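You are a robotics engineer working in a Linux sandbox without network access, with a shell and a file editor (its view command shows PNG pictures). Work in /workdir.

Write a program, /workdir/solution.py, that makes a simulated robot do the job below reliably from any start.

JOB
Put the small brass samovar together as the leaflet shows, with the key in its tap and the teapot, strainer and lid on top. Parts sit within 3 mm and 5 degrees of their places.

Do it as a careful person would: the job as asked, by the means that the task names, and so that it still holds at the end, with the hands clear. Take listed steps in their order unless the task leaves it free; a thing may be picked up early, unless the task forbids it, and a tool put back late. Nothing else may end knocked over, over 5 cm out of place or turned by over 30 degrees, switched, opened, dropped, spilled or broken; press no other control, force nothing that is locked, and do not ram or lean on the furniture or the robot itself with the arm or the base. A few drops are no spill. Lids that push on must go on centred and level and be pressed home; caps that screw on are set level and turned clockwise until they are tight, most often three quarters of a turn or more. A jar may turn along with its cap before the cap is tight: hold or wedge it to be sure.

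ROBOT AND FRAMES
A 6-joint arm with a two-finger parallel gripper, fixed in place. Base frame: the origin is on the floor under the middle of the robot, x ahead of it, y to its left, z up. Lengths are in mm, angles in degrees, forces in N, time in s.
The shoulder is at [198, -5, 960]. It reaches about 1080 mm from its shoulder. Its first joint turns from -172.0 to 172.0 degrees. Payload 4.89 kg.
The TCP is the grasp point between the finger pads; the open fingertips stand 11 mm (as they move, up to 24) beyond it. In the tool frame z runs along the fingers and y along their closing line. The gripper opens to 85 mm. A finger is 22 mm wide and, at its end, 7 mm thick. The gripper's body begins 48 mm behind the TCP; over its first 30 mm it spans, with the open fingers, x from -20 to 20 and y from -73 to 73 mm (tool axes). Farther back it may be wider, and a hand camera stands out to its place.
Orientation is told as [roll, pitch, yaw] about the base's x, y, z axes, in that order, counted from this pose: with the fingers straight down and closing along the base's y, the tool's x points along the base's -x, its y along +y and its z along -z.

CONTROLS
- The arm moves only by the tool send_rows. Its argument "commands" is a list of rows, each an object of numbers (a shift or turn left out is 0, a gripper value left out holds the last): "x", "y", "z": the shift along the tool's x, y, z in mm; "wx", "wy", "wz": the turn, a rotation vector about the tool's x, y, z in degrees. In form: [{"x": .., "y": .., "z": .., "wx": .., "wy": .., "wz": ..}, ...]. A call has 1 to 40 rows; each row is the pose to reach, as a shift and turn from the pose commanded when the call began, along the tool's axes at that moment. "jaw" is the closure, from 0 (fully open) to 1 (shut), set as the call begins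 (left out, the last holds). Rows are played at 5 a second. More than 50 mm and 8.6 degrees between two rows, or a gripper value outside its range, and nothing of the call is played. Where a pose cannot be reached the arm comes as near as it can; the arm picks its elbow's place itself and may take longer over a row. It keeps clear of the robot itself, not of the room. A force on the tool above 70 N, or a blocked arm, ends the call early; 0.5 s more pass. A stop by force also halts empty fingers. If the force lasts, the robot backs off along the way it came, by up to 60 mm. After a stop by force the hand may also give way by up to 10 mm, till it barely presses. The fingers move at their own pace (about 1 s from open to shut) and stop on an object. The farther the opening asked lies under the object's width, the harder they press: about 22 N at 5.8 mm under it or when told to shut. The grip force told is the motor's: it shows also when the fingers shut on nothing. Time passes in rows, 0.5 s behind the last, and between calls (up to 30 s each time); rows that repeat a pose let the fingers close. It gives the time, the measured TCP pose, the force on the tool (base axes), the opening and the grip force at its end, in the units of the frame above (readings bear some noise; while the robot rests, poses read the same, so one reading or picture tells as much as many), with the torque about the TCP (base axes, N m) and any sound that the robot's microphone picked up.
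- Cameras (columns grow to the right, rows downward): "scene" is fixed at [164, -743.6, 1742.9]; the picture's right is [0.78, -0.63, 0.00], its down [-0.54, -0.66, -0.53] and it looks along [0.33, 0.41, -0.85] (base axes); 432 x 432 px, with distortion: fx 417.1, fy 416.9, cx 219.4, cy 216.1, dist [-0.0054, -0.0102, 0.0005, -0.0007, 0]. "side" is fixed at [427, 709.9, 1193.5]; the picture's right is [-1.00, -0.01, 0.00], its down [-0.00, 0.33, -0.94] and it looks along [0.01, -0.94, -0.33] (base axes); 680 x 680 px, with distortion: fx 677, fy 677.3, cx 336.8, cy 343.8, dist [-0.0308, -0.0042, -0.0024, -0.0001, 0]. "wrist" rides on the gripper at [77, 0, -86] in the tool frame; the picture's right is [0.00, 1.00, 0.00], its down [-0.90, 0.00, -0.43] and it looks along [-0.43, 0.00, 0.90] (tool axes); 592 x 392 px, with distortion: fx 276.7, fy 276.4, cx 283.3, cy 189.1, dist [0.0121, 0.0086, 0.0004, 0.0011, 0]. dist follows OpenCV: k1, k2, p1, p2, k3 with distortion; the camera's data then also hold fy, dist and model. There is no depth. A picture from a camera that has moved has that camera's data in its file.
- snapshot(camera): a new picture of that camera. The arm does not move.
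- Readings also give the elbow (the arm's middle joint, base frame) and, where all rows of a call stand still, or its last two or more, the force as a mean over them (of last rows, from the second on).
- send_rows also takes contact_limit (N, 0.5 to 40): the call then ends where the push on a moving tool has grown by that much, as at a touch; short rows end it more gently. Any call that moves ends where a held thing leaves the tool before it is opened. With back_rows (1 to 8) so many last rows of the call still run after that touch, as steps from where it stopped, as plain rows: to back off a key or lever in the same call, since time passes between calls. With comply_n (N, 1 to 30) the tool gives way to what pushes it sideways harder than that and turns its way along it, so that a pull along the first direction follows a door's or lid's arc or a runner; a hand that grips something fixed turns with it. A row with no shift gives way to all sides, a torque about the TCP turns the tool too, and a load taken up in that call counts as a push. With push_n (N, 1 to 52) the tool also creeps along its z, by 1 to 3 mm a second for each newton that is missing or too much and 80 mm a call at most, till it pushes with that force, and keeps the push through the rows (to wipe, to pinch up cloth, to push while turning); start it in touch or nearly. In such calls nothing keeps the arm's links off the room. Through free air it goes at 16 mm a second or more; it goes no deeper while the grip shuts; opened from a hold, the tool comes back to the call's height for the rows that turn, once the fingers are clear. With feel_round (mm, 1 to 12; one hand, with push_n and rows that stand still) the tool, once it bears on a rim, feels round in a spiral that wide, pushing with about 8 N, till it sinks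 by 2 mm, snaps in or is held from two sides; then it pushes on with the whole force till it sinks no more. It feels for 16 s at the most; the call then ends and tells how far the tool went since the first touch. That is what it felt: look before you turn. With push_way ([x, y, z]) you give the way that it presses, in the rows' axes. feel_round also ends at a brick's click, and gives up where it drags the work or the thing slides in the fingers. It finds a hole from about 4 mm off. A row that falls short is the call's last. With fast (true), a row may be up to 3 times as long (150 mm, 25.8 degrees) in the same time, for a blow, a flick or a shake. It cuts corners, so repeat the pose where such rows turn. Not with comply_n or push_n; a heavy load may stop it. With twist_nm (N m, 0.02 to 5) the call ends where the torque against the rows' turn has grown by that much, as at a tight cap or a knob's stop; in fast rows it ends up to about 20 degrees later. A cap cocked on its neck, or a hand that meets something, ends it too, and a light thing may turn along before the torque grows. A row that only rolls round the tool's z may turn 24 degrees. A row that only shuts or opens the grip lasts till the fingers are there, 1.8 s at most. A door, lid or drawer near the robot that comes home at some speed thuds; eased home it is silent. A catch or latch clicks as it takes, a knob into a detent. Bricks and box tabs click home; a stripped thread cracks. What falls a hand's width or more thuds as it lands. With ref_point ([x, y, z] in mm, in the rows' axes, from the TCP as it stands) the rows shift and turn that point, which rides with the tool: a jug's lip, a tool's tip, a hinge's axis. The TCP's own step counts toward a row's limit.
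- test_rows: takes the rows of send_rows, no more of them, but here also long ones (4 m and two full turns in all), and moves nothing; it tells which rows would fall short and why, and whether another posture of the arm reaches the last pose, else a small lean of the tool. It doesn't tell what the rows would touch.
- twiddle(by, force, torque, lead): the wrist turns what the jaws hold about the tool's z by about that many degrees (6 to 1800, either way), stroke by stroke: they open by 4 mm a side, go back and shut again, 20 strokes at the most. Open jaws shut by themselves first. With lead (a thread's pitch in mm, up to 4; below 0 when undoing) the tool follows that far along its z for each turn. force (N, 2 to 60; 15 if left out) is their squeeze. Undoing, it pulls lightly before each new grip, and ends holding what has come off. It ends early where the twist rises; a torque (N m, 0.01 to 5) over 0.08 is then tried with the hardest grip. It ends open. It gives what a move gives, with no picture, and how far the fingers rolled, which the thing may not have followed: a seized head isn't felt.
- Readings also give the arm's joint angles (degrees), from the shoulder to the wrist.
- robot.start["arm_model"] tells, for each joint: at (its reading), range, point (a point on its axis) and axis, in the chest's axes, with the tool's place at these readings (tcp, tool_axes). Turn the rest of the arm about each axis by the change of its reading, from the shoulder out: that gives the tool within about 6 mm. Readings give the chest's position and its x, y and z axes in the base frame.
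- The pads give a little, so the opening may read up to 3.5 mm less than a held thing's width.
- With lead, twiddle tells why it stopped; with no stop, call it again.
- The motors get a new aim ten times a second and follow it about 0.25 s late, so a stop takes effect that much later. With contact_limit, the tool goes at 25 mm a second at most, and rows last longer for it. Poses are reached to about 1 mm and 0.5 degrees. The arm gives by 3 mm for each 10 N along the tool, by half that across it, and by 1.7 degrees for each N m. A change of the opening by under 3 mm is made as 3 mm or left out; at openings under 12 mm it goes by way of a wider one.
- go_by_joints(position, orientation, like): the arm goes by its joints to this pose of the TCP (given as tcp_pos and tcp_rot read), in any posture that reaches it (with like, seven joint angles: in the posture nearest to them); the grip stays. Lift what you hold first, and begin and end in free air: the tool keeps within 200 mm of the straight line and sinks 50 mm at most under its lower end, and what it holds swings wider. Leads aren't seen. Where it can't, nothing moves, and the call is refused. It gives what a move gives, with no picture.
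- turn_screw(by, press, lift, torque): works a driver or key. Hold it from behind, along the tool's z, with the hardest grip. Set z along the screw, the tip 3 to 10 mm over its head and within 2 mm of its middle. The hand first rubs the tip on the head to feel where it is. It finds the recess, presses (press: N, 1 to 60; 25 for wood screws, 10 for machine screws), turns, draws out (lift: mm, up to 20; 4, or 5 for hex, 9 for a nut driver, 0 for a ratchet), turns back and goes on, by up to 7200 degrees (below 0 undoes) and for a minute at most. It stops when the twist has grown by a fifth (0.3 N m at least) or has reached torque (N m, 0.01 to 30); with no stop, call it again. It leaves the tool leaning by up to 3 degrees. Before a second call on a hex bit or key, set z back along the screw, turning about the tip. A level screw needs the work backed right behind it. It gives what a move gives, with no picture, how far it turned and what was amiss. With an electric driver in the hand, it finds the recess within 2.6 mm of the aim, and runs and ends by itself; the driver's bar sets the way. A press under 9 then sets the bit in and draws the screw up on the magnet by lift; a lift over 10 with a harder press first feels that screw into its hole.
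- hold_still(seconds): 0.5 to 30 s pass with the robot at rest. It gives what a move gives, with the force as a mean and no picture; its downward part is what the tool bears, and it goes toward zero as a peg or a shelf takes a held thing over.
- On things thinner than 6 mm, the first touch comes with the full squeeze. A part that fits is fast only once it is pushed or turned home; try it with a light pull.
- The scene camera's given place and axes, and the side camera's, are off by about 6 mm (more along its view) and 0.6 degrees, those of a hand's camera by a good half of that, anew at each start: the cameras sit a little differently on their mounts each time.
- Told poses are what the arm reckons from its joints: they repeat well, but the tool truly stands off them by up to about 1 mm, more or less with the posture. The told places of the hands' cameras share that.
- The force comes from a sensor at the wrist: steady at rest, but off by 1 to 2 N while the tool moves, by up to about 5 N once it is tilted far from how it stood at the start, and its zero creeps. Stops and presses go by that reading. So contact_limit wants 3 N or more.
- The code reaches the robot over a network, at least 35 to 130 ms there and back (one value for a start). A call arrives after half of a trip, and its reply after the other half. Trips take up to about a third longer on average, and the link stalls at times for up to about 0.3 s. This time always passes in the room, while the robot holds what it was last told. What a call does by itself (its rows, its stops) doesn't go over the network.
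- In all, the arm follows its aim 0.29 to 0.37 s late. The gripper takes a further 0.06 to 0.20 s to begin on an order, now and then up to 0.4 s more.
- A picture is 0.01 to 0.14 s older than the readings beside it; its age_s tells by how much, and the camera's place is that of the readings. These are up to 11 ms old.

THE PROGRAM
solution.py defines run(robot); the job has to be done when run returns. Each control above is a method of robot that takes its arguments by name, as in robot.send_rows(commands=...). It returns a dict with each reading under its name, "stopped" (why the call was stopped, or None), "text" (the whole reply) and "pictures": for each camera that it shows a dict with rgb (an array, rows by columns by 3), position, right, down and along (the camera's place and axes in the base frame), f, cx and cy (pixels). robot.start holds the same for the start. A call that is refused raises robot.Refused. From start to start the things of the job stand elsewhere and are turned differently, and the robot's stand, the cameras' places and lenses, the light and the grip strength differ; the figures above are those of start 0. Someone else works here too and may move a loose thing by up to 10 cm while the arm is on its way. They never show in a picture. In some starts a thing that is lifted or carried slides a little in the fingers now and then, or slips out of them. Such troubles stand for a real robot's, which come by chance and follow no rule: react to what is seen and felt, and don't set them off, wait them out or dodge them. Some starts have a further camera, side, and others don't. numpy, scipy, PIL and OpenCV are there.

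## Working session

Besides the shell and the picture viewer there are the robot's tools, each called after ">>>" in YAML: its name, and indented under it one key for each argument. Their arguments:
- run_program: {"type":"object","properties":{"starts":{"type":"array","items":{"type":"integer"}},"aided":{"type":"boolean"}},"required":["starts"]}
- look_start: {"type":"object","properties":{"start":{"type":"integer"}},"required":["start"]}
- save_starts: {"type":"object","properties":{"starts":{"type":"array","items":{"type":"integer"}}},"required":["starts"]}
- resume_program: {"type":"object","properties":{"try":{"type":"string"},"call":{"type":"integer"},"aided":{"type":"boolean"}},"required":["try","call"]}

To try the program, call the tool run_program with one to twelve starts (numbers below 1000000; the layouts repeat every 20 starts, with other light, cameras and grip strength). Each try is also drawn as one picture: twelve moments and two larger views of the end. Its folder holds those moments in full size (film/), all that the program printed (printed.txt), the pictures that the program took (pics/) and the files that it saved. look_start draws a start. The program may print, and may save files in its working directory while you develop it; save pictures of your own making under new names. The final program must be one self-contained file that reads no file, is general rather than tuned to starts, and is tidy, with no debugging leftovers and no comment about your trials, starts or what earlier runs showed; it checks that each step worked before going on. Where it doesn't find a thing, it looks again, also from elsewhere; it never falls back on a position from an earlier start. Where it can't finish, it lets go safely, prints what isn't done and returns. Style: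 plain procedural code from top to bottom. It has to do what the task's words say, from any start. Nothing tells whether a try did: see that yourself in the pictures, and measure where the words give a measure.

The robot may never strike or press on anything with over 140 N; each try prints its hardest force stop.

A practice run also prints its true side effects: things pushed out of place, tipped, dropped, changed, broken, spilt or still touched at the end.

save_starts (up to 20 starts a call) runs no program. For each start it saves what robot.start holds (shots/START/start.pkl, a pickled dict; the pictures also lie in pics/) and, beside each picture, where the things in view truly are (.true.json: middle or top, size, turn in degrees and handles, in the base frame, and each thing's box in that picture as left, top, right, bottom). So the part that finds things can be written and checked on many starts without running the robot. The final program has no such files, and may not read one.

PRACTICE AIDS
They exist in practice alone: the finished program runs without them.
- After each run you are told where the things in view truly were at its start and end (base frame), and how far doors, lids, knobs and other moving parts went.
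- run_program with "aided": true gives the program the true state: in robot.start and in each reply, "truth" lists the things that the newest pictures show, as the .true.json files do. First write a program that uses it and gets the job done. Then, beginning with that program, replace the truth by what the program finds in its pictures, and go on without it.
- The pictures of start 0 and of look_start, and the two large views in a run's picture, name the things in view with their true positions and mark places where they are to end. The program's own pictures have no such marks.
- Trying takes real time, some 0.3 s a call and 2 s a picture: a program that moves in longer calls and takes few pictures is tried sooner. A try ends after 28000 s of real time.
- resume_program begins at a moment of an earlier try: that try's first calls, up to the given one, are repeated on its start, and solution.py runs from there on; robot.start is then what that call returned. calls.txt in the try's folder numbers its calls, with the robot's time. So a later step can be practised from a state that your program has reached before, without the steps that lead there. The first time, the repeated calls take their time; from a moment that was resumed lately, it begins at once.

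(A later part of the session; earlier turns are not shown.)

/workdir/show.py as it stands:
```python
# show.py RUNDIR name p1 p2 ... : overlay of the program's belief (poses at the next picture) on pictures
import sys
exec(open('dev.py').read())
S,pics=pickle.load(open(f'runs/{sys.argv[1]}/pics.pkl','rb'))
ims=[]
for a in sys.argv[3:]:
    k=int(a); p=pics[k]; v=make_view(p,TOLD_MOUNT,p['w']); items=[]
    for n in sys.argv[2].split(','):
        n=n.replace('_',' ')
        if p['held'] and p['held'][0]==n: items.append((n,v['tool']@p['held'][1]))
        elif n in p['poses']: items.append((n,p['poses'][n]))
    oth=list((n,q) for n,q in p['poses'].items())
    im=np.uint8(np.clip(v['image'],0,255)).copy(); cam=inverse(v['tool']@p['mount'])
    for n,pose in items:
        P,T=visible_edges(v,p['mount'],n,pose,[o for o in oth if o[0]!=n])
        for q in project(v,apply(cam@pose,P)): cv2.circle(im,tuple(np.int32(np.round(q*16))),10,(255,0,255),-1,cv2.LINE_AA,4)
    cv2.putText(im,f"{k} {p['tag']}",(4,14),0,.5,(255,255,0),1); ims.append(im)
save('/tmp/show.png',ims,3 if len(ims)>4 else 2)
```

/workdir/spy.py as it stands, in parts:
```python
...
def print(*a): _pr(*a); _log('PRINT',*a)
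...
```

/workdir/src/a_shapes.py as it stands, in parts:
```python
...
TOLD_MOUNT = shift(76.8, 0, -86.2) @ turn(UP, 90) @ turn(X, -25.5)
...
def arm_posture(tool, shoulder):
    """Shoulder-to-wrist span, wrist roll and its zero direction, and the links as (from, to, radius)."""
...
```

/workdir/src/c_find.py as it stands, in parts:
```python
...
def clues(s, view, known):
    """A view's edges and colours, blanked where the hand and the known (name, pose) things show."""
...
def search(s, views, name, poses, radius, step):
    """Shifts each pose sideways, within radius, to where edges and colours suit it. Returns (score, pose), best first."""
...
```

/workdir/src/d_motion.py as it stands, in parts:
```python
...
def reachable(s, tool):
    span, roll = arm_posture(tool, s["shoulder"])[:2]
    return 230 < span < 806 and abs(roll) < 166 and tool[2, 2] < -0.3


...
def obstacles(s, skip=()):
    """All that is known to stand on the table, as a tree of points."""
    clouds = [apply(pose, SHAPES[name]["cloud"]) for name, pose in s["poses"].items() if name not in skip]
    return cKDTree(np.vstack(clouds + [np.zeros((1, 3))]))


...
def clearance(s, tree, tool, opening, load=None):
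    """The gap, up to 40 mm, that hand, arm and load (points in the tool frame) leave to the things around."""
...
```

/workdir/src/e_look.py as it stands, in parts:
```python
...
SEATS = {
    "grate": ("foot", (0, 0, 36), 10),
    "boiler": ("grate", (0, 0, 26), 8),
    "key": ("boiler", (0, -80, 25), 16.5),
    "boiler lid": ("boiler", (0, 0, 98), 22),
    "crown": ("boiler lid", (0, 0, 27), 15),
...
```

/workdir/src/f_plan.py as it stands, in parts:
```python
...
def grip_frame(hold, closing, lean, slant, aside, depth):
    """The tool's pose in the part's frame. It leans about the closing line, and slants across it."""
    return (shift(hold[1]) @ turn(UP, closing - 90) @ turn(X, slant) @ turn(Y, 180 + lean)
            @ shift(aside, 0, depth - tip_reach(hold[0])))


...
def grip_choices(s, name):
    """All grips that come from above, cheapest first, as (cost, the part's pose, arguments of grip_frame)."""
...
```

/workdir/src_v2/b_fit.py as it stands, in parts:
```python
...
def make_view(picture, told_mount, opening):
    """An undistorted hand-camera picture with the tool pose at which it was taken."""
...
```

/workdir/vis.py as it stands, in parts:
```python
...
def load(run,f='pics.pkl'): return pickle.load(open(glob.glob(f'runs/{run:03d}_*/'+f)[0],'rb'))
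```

>>> run_program:
  starts: [0,15,16,18,39,3]
  aided: true

```text
start 0: the program ran to its end; ended at 703 s after 319 calls; force stops 0; side effects: none; picture: runs/023_start0/film.png
truly, at the start (base frame, mm): samovar foot middle [617.0, -257.0, 763.0], turned 7.0 degrees; fire grate middle [408.0, -433.0, 763.0], turned 145.0 degrees; samovar boiler middle [444.0, 132.0, 819.0], turned -72.0 degrees; tap key middle [444.0, -68.0, 774.0], turned 157.0 degrees; boiler lid middle [550.0, -427.0, 768.0], turned -80.0 degrees; teapot crown middle [572.0, -100.0, 767.0], turned 168.0 degrees; small rose teapot middle [468.0, -654.0, 781.0], turned 97.0 degrees; tea strainer middle [556.0, -641.0, 767.0], turned -91.0 degrees; small rose teapot lid middle [646.0, -700.0, 761.0], turned -42.0 degrees
truly, at the end (base frame, mm): samovar foot middle [617.0, -257.0, 763.0], turned 7.0 degrees; fire grate middle [618.0, -257.0, 793.0], turned 149.0 degrees; samovar boiler middle [593.0, -248.0, 872.0], turned -111.0 degrees; tap key middle [543.0, -229.0, 852.0], turned 69.0 degrees; boiler lid middle [617.0, -257.0, 919.0], turned -111.0 degrees; teapot crown middle [617.0, -258.0, 945.0], turned 127.0 degrees; small rose teapot middle [618.0, -255.0, 986.0], turned -111.0 degrees; tea strainer middle [618.0, -257.0, 1002.0], turned -62.0 degrees; small rose teapot lid middle [618.0, -257.0, 1029.0], turned 0.0 degrees; samovar leaflet middle [841.0, -264.0, 873.0], turned -98.0 degrees
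Trying again: the key slipped from its hold.
The samovar is put together.

start 15: the program ran to its end; ended at 811 s after 361 calls; force stops 0; side effects: none; picture: runs/023_start15/film.png
truly, at the start (base frame, mm): samovar foot middle [495.0, -193.0, 763.0], turned -165.0 degrees; fire grate middle [380.0, -337.0, 766.0], turned 142.0 degrees; samovar boiler middle [530.0, 34.0, 819.0], turned 114.0 degrees; tap key middle [372.0, 215.0, 765.0], turned 177.0 degrees; boiler lid middle [537.0, -393.0, 768.0], turned 177.0 degrees; teapot crown middle [363.0, 136.0, 767.0], turned 150.0 degrees; small rose teapot middle [505.0, -563.0, 781.0], turned -87.0 degrees; tea strainer middle [604.0, -606.0, 763.0], turned -11.0 degrees; small rose teapot lid middle [590.0, -540.0, 765.0], turned -93.0 degrees; grey felt board middle [496.0, -455.0, 744.0], turned -93.0 degrees
truly, at the end (base frame, mm): samovar foot middle [495.0, -193.0, 763.0], turned -165.0 degrees; fire grate middle [495.0, -193.0, 793.0], turned 162.0 degrees; samovar boiler middle [471.0, -184.0, 872.0], turned -109.0 degrees; tap key middle [421.0, -167.0, 852.0], turned 71.0 degrees; boiler lid middle [495.0, -192.0, 919.0], turned 71.0 degrees; teapot crown middle [495.0, -192.0, 945.0], turned 33.0 degrees; small rose teapot middle [495.0, -190.0, 986.0], turned -109.0 degrees; tea strainer middle [494.0, -193.0, 1002.0], turned 44.0 degrees; small rose teapot lid middle [494.0, -192.0, 1029.0], turned -88.0 degrees
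Trying again: the key slipped from its hold.
Trying again: the key is no longer where it was.
Trying again: the crown slipped from its hold.
The samovar is put together.

start 16: the program ran to its end; ended at 724 s after 346 calls; force stops 0; side effects: none; picture: runs/023_start16/film.png
truly, at the start (base frame, mm): samovar foot middle [734.0, -137.0, 763.0], turned -160.0 degrees; fire grate middle [498.0, -307.0, 766.0], turned 33.0 degrees; samovar boiler middle [722.0, 72.0, 819.0], turned 138.0 degrees; tap key middle [552.0, 304.0, 765.0], turned -166.0 degrees; boiler lid middle [676.0, -330.0, 768.0], turned -90.0 degrees; teapot crown middle [494.0, 169.0, 763.0], turned 175.0 degrees; small rose teapot middle [546.0, -433.0, 781.0], turned -90.0 degrees; tea strainer middle [645.0, -508.0, 767.0], turned -78.0 degrees; small rose teapot lid middle [730.0, -441.0, 765.0], turned -167.0 degrees
truly, at the end (base frame, mm): samovar foot middle [734.0, -137.0, 763.0], turned -160.0 degrees; fire grate middle [734.0, -137.0, 793.0], turned 83.0 degrees; samovar boiler middle [708.0, -132.0, 872.0], turned -100.0 degrees; tap key middle [656.0, -123.0, 852.0], turned 79.0 degrees; boiler lid middle [734.0, -137.0, 919.0], turned -101.0 degrees; teapot crown middle [734.0, -137.0, 945.0], turned 107.0 degrees; small rose teapot middle [734.0, -134.0, 986.0], turned -100.0 degrees; tea strainer middle [734.0, -136.0, 1002.0], turned -54.0 degrees; small rose teapot lid middle [734.0, -136.0, 1029.0], turned -151.0 degrees; samovar leaflet middle [985.0, -92.0, 873.0], turned -89.0 degrees
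Trying again: the key slipped from its hold.
Trying again: the boiler lid slipped from its hold.
Trying again: the crown slipped from its hold.
The samovar is put together.

start 18: the program ran to its end; ended at 1052 s after 309 calls; force stops 0; side effects: none; picture: runs/023_start18/film.png
truly, at the start (base frame, mm): samovar foot middle [575.0, -320.0, 763.0], turned 2.0 degrees; fire grate middle [490.0, -532.0, 766.0], turned 91.0 degrees; samovar boiler middle [629.0, 90.0, 819.0], turned -161.0 degrees; tap key middle [616.0, -71.0, 774.0], turned -157.0 degrees; boiler lid middle [632.0, -577.0, 768.0], turned -90.0 degrees; teapot crown middle [651.0, -155.0, 767.0], turned 174.0 degrees; small rose teapot middle [488.0, -709.0, 781.0], turned -80.0 degrees; tea strainer middle [588.0, -722.0, 767.0], turned -90.0 degrees; small rose teapot lid middle [671.0, -716.0, 765.0], turned -90.0 degrees; blue felt board middle [588.0, -40.0, 755.0], turned -83.0 degrees
truly, at the end (base frame, mm): samovar foot middle [575.0, -320.0, 763.0], turned 2.0 degrees; fire grate middle [574.0, -319.0, 793.0], turned 112.0 degrees; samovar boiler middle [551.0, -307.0, 872.0], turned -117.0 degrees; tap key middle [533.0, -192.0, 748.0], turned -61.0 degrees; boiler lid middle [632.0, -577.0, 768.0], turned -90.0 degrees; teapot crown middle [651.0, -155.0, 767.0], turned 174.0 degrees; small rose teapot middle [488.0, -709.0, 781.0], turned -80.0 degrees; tea strainer middle [588.0, -722.0, 767.0], turned -90.0 degrees; small rose teapot lid middle [671.0, -716.0, 765.0], turned -90.0 degrees; blue felt board middle [588.0, -40.0, 755.0], turned -83.0 degrees; samovar leaflet middle [901.0, -426.0, 873.0], turned -102.0 degrees
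Trying again: the key slipped from its hold.
Trying again: the hand has no room to take the key.
Trying again: the hand has no room to take the key.
Trying again: the hand has no room to take the key.
Trying again: the hand has no room to take the key.
Trying again: the hand has no room to take the key.
Trying again: the hand has no room to take the key.
Trying again: the hand has no room to take the key.
Trying again: the hand has no room to take the key.
Trying again: the hand has no room to take the key.
Stopped: the key could not be put on. Not put on: key, boiler lid, crown, teapot, strainer, teapot lid.

start 39: the program ran to its end; ended at 599 s after 307 calls; force stops 0; side effects: none; picture: runs/023_start39/film.png
truly, at the start (base frame, mm): samovar foot middle [723.0, -123.0, 763.0], turned -57.0 degrees; fire grate middle [492.0, -300.0, 763.0], turned -83.0 degrees; samovar boiler middle [664.0, 115.0, 819.0], turned 58.0 degrees; tap key middle [494.0, 181.0, 765.0], turned -70.0 degrees; boiler lid middle [618.0, -288.0, 768.0], turned 166.0 degrees; teapot crown middle [559.0, 309.0, 763.0], turned 11.0 degrees; small rose teapot middle [578.0, -443.0, 781.0], turned -90.0 degrees; tea strainer middle [745.0, -526.0, 767.0], turned -24.0 degrees; small rose teapot lid middle [760.0, -444.0, 765.0], turned 36.0 degrees; grey felt board middle [647.0, -399.0, 744.0], turned -90.0 degrees; blue felt board middle [679.0, 159.0, 755.0], turned -91.0 degrees
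truly, at the end (base frame, mm): samovar foot middle [723.0, -123.0, 763.0], turned -57.0 degrees; fire grate middle [723.0, -123.0, 793.0], turned -102.0 degrees; samovar boiler middle [697.0, -120.0, 872.0], turned -99.0 degrees; tap key middle [645.0, -112.0, 852.0], turned -99.0 degrees; boiler lid middle [722.0, -123.0, 919.0], turned 81.0 degrees; teapot crown middle [723.0, -123.0, 945.0], turned -135.0 degrees; small rose teapot middle [723.0, -120.0, 986.0], turned -99.0 degrees; tea strainer middle [723.0, -123.0, 1002.0], turned 1.0 degrees; small rose teapot lid middle [723.0, -123.0, 1029.0], turned 61.0 degrees; samovar leaflet middle [993.0, -69.0, 873.0], turned -105.0 degrees
Trying again: the key slipped from its hold.
The samovar is put together.

start 3: the program ran to its end; ended at 589 s after 290 calls; force stops 0; side effects: none; picture: runs/023_start3/film.png
truly, at the start (base frame, mm): samovar foot middle [576.0, -309.0, 763.0], turned -21.0 degrees; fire grate middle [407.0, -489.0, 764.0], turned 125.0 degrees; samovar boiler middle [580.0, 72.0, 819.0], turned -174.0 degrees; tap key middle [440.0, -4.0, 774.0], turned 108.0 degrees; boiler lid middle [564.0, -457.0, 766.0], turned -92.0 degrees; teapot crown middle [405.0, 100.0, 765.0], turned -130.0 degrees; small rose teapot middle [440.0, -695.0, 781.0], turned 139.0 degrees; tea strainer middle [565.0, -685.0, 767.0], turned -90.0 degrees; small rose teapot lid middle [617.0, -596.0, 765.0], turned -106.0 degrees
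truly, at the end (base frame, mm): samovar foot middle [576.0, -309.0, 763.0], turned -21.0 degrees; fire grate middle [576.0, -309.0, 793.0], turned 100.0 degrees; samovar boiler middle [558.0, -290.0, 872.0], turned -139.0 degrees; tap key middle [523.0, -249.0, 852.0], turned 41.0 degrees; boiler lid middle [576.0, -309.0, 919.0], turned 41.0 degrees; teapot crown middle [576.0, -309.0, 945.0], turned -131.0 degrees; small rose teapot middle [577.0, -308.0, 986.0], turned -139.0 degrees; tea strainer middle [575.0, -310.0, 1002.0], turned -89.0 degrees; small rose teapot lid middle [574.0, -310.0, 1029.0], turned -85.0 degrees; samovar leaflet middle [844.0, -234.0, 873.0], turned -96.0 degrees
Trying again: the key slipped from its hold.
The samovar is put together.
```

```bash
cd /workdir && grep -h -A12 "FORCED" runs/023_start{0,15,16,39,3}/log.txt | cut -c1-175 | grep -v "way\|STOP\|round" ; grep -A8 FORCED runs/023_start18/log.txt | cut -c1-170
cat > t22.py <<'E'
import sys,copy
exec(open('dev.py').read())
ST=pickle.load(open('runs/023_start18/states.pkl','rb')); s=list(ST.values())[-1][1]; name='key'
tree=obstacles(s,[name]); print({k:np.round(v[:3,3]) for k,v in s['poses'].items()})
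R=[]
for cost,pose,ch in grip_choices(s,name):
    t=pose@grip_frame(*ch); R.append((clearance(s,tree,t,34),reachable(s,t),ch[1:],np.round(arm_posture(t,s['shoulder'])[:2])))
print(len(R)); 
for r in sorted(R,key=lambda r:-r[0])[:8]: print(r)
E
python3 t22.py
```

```text
[99 p32 217s] FORCED key h 71 r 210
[102 p32 222s] forget_held tool [ 485. -136.  875.]
[102 p32 222s] PRINT Trying again: the key slipped from its hold.
[139 p50 333s] survey 
[143 p52 370s] locate key [0.64 0.64] err[ 0.  -1.1 -0. ] tilt 0.3/0 dyaw -0.1
[143 p52 370s] plan_move lean 5 pick 5 direct True cost 16 w 30 depth 18.0 open 44
[150 p54 389s] check_in_hand w 29.7 [0.62] change [-0.3  0.1 -0.4 -0.1 -0.2  0.1] err[-0.1 -1.2  0.2] tilt 0.1/0 dyaw -0.2
[152 p55 393s] check_in_hand w 29.7 [0.6] change [-0.1  0.   0.1  0.1  0.   0.2] err[-0.7 -0.9  0.5] tilt 0.2/0 dyaw -0.7
[152 p55 393s] remeasure ok boiler [0.47] n [148]
[154 p56 395s] check_in_hand w 29.7 [0.62] change [-0. -0.  0. -0. -0.  0.] err[-0.7 -0.9  0.5] tilt 0.3/0 dyaw -0.7
[161 p56 408s] lower short 0.6 force [ 0.  -0.1  0.4]
--
[103 p32 224s] FORCED key h 34 r 164
[106 p32 228s] forget_held tool [419. -64. 836.]
[106 p32 228s] PRINT Trying again: the key slipped from its hold.
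[114 p36 271s] locate key [0.37 0.69] err[ 107.7 -284.3   -4.3] tilt 5.9/0 dyaw -80.4
[114 p36 271s] plan_move lean 5 pick 6 direct True cost 77 w 30 depth 8.0 open 44
[117 p37 300s] PRINT Trying again: the key is no longer where it was.
[125 p41 346s] locate key [0.59 0.64] err[ 0.   0.4 -0.7] tilt 0.1/0 dyaw -0.2
[125 p41 346s] plan_move lean 0 pick 0 direct True cost 22 w 30 depth 18.0 open 44
[135 p43 371s] check_in_hand w 29.6 [0.66] change [-0.1 -0.2 -0.5 -0.4  0.  -0. ] err[ 0.4  0.8 -0.5] tilt 0.4/1 dyaw -0.0
[137 p44 377s] check_in_hand w 29.6 [0.63] change [ 0.1 -0.  -0.1 -0.  -0.   0.1] err[ 0.7  0.9 -0.1] tilt 0.3/0 dyaw 0.0
[137 p44 377s] remeasure ok boiler [0.64] n [145]
--
[111 p36 241s] FORCED key h 109 r 140
[114 p36 245s] forget_held tool [655. -47. 912.]
[114 p36 245s] PRINT Trying again: the key slipped from its hold.
[130 p44 320s] locate key [0.61 0.57] err[1.2 0.2 0.1] tilt 0.2/0 dyaw 0.9
[130 p44 320s] plan_move lean 5 pick 5 direct True cost 13 w 30 depth 18.0 open 44
[137 p46 336s] check_in_hand w 29.5 [0.65] change [-0.  -0.2 -0.4  0.3 -0.  -0.1] err[ 1.   0.2 -0.3] tilt 0.0/0 dyaw 0.8
[139 p47 341s] check_in_hand w 29.5 [0.64] change [-0.  -0.1  0.1  0.1  0.1  0.3] err[ 0.9 -0.1 -0.4] tilt 0.5/0 dyaw -0.4
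[139 p47 341s] remeasure ok boiler [0.5] n [149]
[141 p48 343s] check_in_hand w 29.5 [0.64] change [-0. -0.  0. -0.  0.  0.] err[ 0.8  0.3 -0.5] tilt 0.1/0 dyaw 0.0
[148 p48 356s] lower short -0.5 force [-0.1 -0.7  0.5]
--
[102 p32 212s] FORCED key h 85 r 153
[105 p32 216s] forget_held tool [642.  10. 912.]
[105 p32 216s] PRINT Trying again: the key slipped from its hold.
[113 p36 259s] locate key [0.58 0.59] err[-0.4 -0.4  0.3] tilt 0.2/0 dyaw -0.4
[113 p36 259s] plan_move lean 5 pick 5 direct True cost 13 w 30 depth 18.0 open 44
[122 p38 283s] check_in_hand w 29.5 [0.65] change [-0.1  0.   0.2 -0.1  0.1  0.1] err[-0.3  0.6  0.6] tilt 0.1/0 dyaw -0.5
[124 p39 287s] check_in_hand w 29.5 [0.66] change [-0.   0.   0.   0.1  0.1 -0.1] err[-0.2  0.4  0.1] tilt 0.3/0 dyaw -0.4
[124 p39 287s] remeasure ok boiler [0.52] n [153]
[126 p40 289s] check_in_hand w 29.5 [0.66] change [-0.  -0.   0.   0.1 -0.1  0.1] err[-0.2  0.1  0.6] tilt 0.5/1 dyaw 0.0
[133 p40 301s] lower short -0.3 force [-0.4  0.3  0.8]
--
[103 p32 211s] FORCED key h 38 r 316
[106 p32 215s] forget_held tool [524. -25. 812.]
[106 p32 215s] PRINT Trying again: the key slipped from its hold.
[114 p36 253s] locate key [0.66 0.67] err[-0.2  0.7 -1.5] tilt 0.3/0 dyaw 0.4
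[114 p36 253s] plan_move lean 5 pick 5 direct True cost 13 w 30 depth 18.0 open 44
[123 p38 273s] check_in_hand w 29.6 [0.66] change [-0.1 -0.1 -0.8  0.8 -0.1 -0. ] err[ 0.5  1.3 -0.7] tilt 0.8/1 dyaw 0.4
[125 p39 280s] check_in_hand w 29.6 [0.67] change [-0.  -0.   0.1  0.   0.3  0.1] err[-0.1  0.8 -0.4] tilt 0.2/0 dyaw 0.4
[125 p39 280s] remeasure ok boiler [0.59] n [151]
[127 p40 282s] check_in_hand w 29.6 [0.68] change [ 0.   0.  -0.1 -0.2 -0.2 -0.1] err[ 0.2  1.4 -0.4] tilt 0.3/0 dyaw 0.5
[134 p40 294s] lower short -0.0 force [ 0.2 -0.4  0.4]
[102 p32 213s] FORCED key h 111 r 155
[103 p32 214s]    STOP None  [-0.1, 0.6, -0.3]
[105 p32 217s] forget_held tool [ 502. -206.  911.]
[105 p32 217s] PRINT Trying again: the key slipped from its hold.
[105 p32 217s] round key
[117 p38 273s] locate key [0.54 0.54] err[-0.2  1.4 -0.4] tilt 88.5/87 dyaw -1.3
[117 p38 273s] PRINT Trying again: the hand has no room to take the key.
[117 p38 273s] round key
[150 p54 378s] survey 
{'leaflet': array([ 901., -421.,  742.]), 'foot': array([ 575., -318.,  739.]), 'boiler lid': array([ 632., -574.,  748.]), 'teapot': array([ 488., -707.,  748.]), 'crown': array([ 649., -153.,  750.]), 'strainer': array([ 588., -719.,  748.]), 'teapot lid': array([ 671., -713.,  748.]), 'holder': array([ 512., -123.,  748.]), 'grate': array([ 574., -317.,  775.]), 'boiler': array([ 573., -317.,  801.]), 'key': array([ 858., -888.,  763.])}
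0
```

```bash
cd /workdir && cat > t22.py <<'E'
import sys,copy
exec(open('dev.py').read())
ST=pickle.load(open('runs/023_start18/states.pkl','rb')); s=ST[117][1]; name='key'
tree=obstacles(s,[name]); print(np.round(s['poses']['key'],2))
R=[]
for cost,pose,ch in grip_choices(s,name):
    t=pose@grip_frame(*ch); R.append((round(clearance(s,tree,t,34),1),reachable(s,t),ch[1:],np.round(arm_posture(t,s['shoulder'])[:2])))
print(len(R)); 
for r in sorted(R,key=lambda r:-r[0])[:8]: print(r)
E
python3 t22.py; sed -n '/FORCED/,$p' runs/023_start18/log.txt | cut -c1-150 | head -16; python3 show.py runs/023_start18 key 33 34 37 38 53 56; cat runs/0{14,16,17,18,22,23}*/log.txt | grep "locate key" | grep -v seat | sed 's/.*locate key//' | awk '{print}' | cut -c1-60 | sort | head -12
```

```text
[[-4.3000e-01  1.6000e-01  8.9000e-01  5.1060e+02]
 [ 8.1000e-01 -3.6000e-01  4.6000e-01 -2.0202e+02]
 [ 3.9000e-01  9.2000e-01  3.0000e-02  7.4692e+02]
 [ 0.0000e+00  0.0000e+00  0.0000e+00  1.0000e+00]]
0
[102 p32 213s] FORCED key h 111 r 155
[103 p32 214s]    STOP None  [-0.1, 0.6, -0.3]
[105 p32 217s] forget_held tool [ 502. -206.  911.]
[105 p32 217s] PRINT Trying again: the key slipped from its hold.
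[105 p32 217s] round key
[117 p38 273s] locate key [0.54 0.54] err[-0.2  1.4 -0.4] tilt 88.5/87 dyaw -1.3
[117 p38 273s] PRINT Trying again: the hand has no room to take the key.
[117 p38 273s] round key
[150 p54 378s] survey 
[158 p58 430s] locate key [0.54 0.49] err[-0.3  1.2 -0.4] tilt 88.5/87 dyaw -1.0
[158 p58 430s] PRINT Trying again: the hand has no room to take the key.
[158 p58 430s] round key
[195 p76 541s] survey 
[219 p88 643s] locate key [0.6  0.35] err[ 332.4 -717.9    7.7] tilt 139.0/87 dyaw 54.6
[219 p88 643s] PRINT Trying again: the hand has no room to take the key.
[219 p88 643s] round key
 [0.37 0.69] err[ 107.7 -284.3   -4.3] tilt 5.9/0 dyaw -80.4
 [0.38 0.35] err[ 0.1 -0.9 -0. ] tilt 1.1/0 dyaw 8.0
 [0.39 0.54] err[ 153.7 -713.7    3.8] tilt 89.6/87 dyaw -26
 [0.4  0.66] err[ 1.  -0.5 -0.5] tilt 0.5/0 dyaw 2.4
 [0.41 0.42] err[-0.8 -0.5 -0.2] tilt 3.0/0 dyaw 1.9
 [0.43 0.44] err[-0.2 -0.8 -2.3] tilt 0.4/0 dyaw -0.4
 [0.44 0.44] err[-0.3 -0.7 -2.4] tilt 0.3/0 dyaw -0.7
 [0.44 0.55] err[0.7 0.7 0.1] tilt 0.5/0 dyaw 0.6
 [0.44 0.57] err[-0.5 -0.8 -0.3] tilt 1.1/0 dyaw -0.0
 [0.45 0.42] err[-0.1 -0.5 -2.3] tilt 0.7/0 dyaw -0.4
 [0.46 0.47] err[ 0.   1.7 -1.3] tilt 0.2/0 dyaw -0.1
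 [0.46 0.53] err[-0.1 -0.3 -0.2] tilt 0.1/0 dyaw 0.0Traceback (most recent call last):
  File "/workdir/show.py", line 4, in <module>
    S,pics=pickle.load(open(f'runs/{sys.argv[1]}/pics.pkl','rb'))
                       ~~~~^^^^^^^^^^^^^^^^^^^^^^^^^^^^^^^^^^^^^
FileNotFoundError: [Errno 2] No such file or directory: 'runs/runs/023_start18/pics.pkl'
```

View /tmp/show.png

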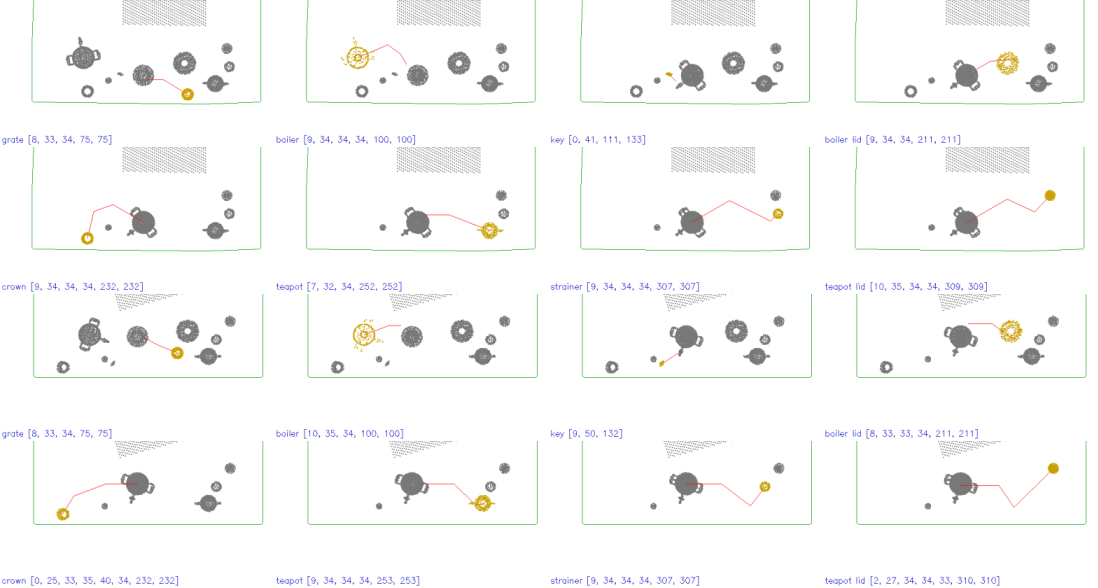

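```bash
cd /workdir && sed -n 1,60p src/b_fit.py | head -50; cat > t23.py <<'E'
import sys,copy,re
exec(open('dev.py').read())
from multiprocessing import Pool
def one(d):
    S,pics=pickle.load(open(d+'/pics.pkl','rb')); out=[]
    for l in open(d+'/log.txt'):
        m=re.match(r'\[\d+ p(\d+) .*locate (.*?) \[(.*?)\] (seat)?.*err\[(.*?)\] tilt (\S+)/',l)
        if not m or m.group(4): continue
        p=int(m.group(1)); name=m.group(2)
        if p+1>=len(pics): continue
        pose=pics[p+1]['poses'].get(name)
        if pose is None: continue
        s=dict(S,poses=pics[p]['poses'],mount=pics[p]['mount'])
        views=[clues(s,make_view(q,TOLD_MOUNT,q['w']),[]) for q in pics[p-1:p+1]]
        e=np.linalg.norm(np.float64(m.group(5).split()))
        out.append((name,round(float(search(s,views,name,[pose],0,1)[0][0]),2),m.group(3),round(e),m.group(6),d[5:],p))
    return out
R=sum(Pool(2).map(one,[d for d in sorted(glob.glob('runs/01[678]*')+glob.glob('runs/02*')) if glob.glob(d+'/pics.pkl')],1),[])
for n in SEATS:
    r=sorted([x for x in R if x[0]==n],key=lambda x:x[1]); print(n,len(r),'median',r[len(r)//2][1])
    for x in r[:3]+[x for x in r[3:] if x[3]>8]: print('   ',x[1:])
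E
export OMP_NUM_THREADS=1 OPENBLAS_NUM_THREADS=1; timeout 550 python3 t23.py
```

```text
# ---------------------------------------------------------------- pictures and pose fitting

def camera_pose(picture):
    axes = Rotation.from_matrix(np.c_[picture["right"], picture["down"], picture["along"]])
    return frame(axes.as_matrix(), picture["position"])


def make_view(picture, told_mount, opening):
    """An undistorted hand-camera picture with the tool pose at which it was taken."""
    lens = np.array([[picture["f"], 0, picture["cx"]], [0, picture.get("fy", picture["f"]), picture["cy"]], [0, 0, 1]])
    image = np.asarray(picture["rgb"], np.float32)
    grid = cv2.initUndistortRectifyMap(lens, np.array(picture.get("dist", np.zeros(5)), float), None, lens,
                                       image.shape[1::-1], cv2.CV_32FC1)
    image = cv2.remap(image, *grid, cv2.INTER_CUBIC, borderMode=cv2.BORDER_REPLICATE)
    image = cv2.GaussianBlur(image, (0, 0), 0.6)
    dy, dx = np.gradient(image, axis=(0, 1))
    xx, yy, xy = (dx * dx).sum(2), (dy * dy).sum(2), (dx * dy).sum(2)
    edges = np.dstack([xx - yy, 2 * xy]) / (xx + yy + 9 ** 2)[..., None]  # edge directions as doubled angles
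    return dict(image=image, edges=edges, focal=lens[[0, 1], [0, 1]], middle=lens[:2, 2],
                tool=camera_pose(picture) @ inverse(told_mount), opening=opening)


def sample(image, pixels):
    return cv2.remap(image, np.float32(pixels), None, cv2.INTER_LINEAR)


def project(view, in_camera):
    return in_camera[..., :2] / np.maximum(in_camera[..., 2:], 1) * view["focal"] + view["middle"]


def in_picture(view, pixels, border):
    return ((pixels > border) & (pixels < np.array(view["image"].shape[1::-1]) - 1 - border)).all(-1)


def in_sight(view, mount, points, blockers):
    """Which points (base frame) the camera sees past the fingers and the given (name, pose) parts."""
    camera = view["tool"] @ mount
    seen = in_picture(view, project(view, apply(inverse(camera), points)), 6)
    seen &= ~hidden_by_hand(view["opening"], apply(inverse(view["tool"]), points), mount[:3, 3])
    for name, pose in blockers:
        if seen.any():
            back = inverse(pose)
            seen[seen] = ~hidden_by_part(SHAPES[name], apply(back, points[seen]), apply(back, camera[:3, 3]))
    return seen


def visible_edges(view, mount, name, pose, others):
    """The part's edge points and tangents (its own frame) that show in a view."""
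grate 40 median 0.36
    (0.21, '0.69 0.73', 7, '179.1', '017_start0', 20)
    (0.21, '0.69 0.74', 8, '179.4', '017_start15', 19)
    (0.33, '0.59 0.6 ', 1, '0.2', '016_start68', 14)
boiler 30 median 0.45
    (0.35, '0.67 0.67', 1, '0.2', '017_start0', 46)
    (0.35, '0.69 0.67', 1, '0.2', '018_start22', 70)
    (0.36, '0.7 0.7', 1, '0.2', '022_start16', 34)
key 82 median 0.29
    (0.06, '0.39 0.54', 730, '89.6', '023_start18', 98)
    (0.08, '0.53 0.44', 776, '114.8', '023_start18', 110)
    (0.09, '0.61 0.44', 808, '99.7', '023_start18', 102)
    (0.12, '0.49 0.49', 321, '50.1', '022_start16', 81)
    (0.12, '0.6  0.35', 791, '139.0', '023_start18', 88)
    (0.12, '0.67 0.34', 800, '86.4', '023_start18', 94)
    (0.12, '0.59 0.44', 816, '90.5', '023_start18', 106)
    (0.18, '0.37 0.69', 304, '5.9', '023_start15', 36)
boiler lid 23 median 0.54
    (0.5, '0.77 0.79', 1, '8.4', '023_start3', 44)
    (0.51, '0.75 0.72', 1, '0.6', '017_start0', 74)
    (0.51, '0.7  0.72', 1, '0.3', '023_start0', 60)
crown 33 median 0.48
    (0.27, '0.6  0.58', 1, '178.9', '016_start61', 52)
    (0.4, '0.69 0.71', 0, '0.2', '016_start62', 58)
    (0.43, '0.61 0.71', 2, '0.0', '018_start18', 38)
teapot 18 median 0.42
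    (0.26, '0.72 0.68', 1, '0.1', '023_start3', 60)
    (0.39, '0.72 0.73', 1, '0.1', '016_start62', 66)
    (0.39, '0.76 0.79', 1, '0.3', '018_start1', 52)
strainer 18 median 0.53
    (0.38, '0.74 0.65', 1, '80.6', '022_start14', 115)
    (0.38, '0.81 0.82', 1, '20.3', '023_start15', 91)
    (0.48, '0.76 0.82', 0, '0.4', '018_start22', 30)
teapot lid 17 median 0.5
    (0.32, '0.91 0.92', 1, '0.2', '023_start3', 76)
    (0.43, '0.9  0.86', 2, '0.5', '016_start70', 70)
    (0.47, '0.82 0.78', 0, '0.0', '016_start4', 70)
```

```bash
cd /workdir && sed -i 's/^for n in SEATS:/print([x[1:3]+x[4:6] for x in sorted(R,key=lambda x:x[1]) if x[0]=="key" and x[3]<8][:14])\nfor n in []:/' t23.py; export OMP_NUM_THREADS=1 OPENBLAS_NUM_THREADS=1; timeout 550 python3 t23.py; python3 show.py 023_start18 key 33 36 37 38 88 94; python3 show.py 023_start15 key 35 36 >/dev/null; cp /tmp/show.png /tmp/a.png;  python3 show.py 023_start18 key 33 36 37 38 88 94
```

```text
[(0.1, '0.38 0.35', '1.1', '022_start16'), (0.2, '0.48 0.33', '98.3', '017_start14'), (0.2, '0.48 0.34', '101.1', '017_start14'), (0.21, '0.48 0.34', '99.8', '017_start14'), (0.21, '0.5  0.35', '102.1', '017_start14'), (0.22, '0.55 0.54', '0.2', '016_start61'), (0.23, '0.41 0.42', '3.0', '016_start68'), (0.23, '0.44 0.44', '0.3', '016_start68'), (0.23, '0.54 0.37', '104.1', '017_start14'), (0.23, '0.51 0.38', '103.2', '017_start14'), (0.23, '0.46 0.47', '0.2', '018_start18'), (0.23, '0.6  0.64', '0.6', '022_start14'), (0.24, '0.46 0.53', '0.1', '016_start68'), (0.24, '0.43 0.44', '0.4', '016_start68')]
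```

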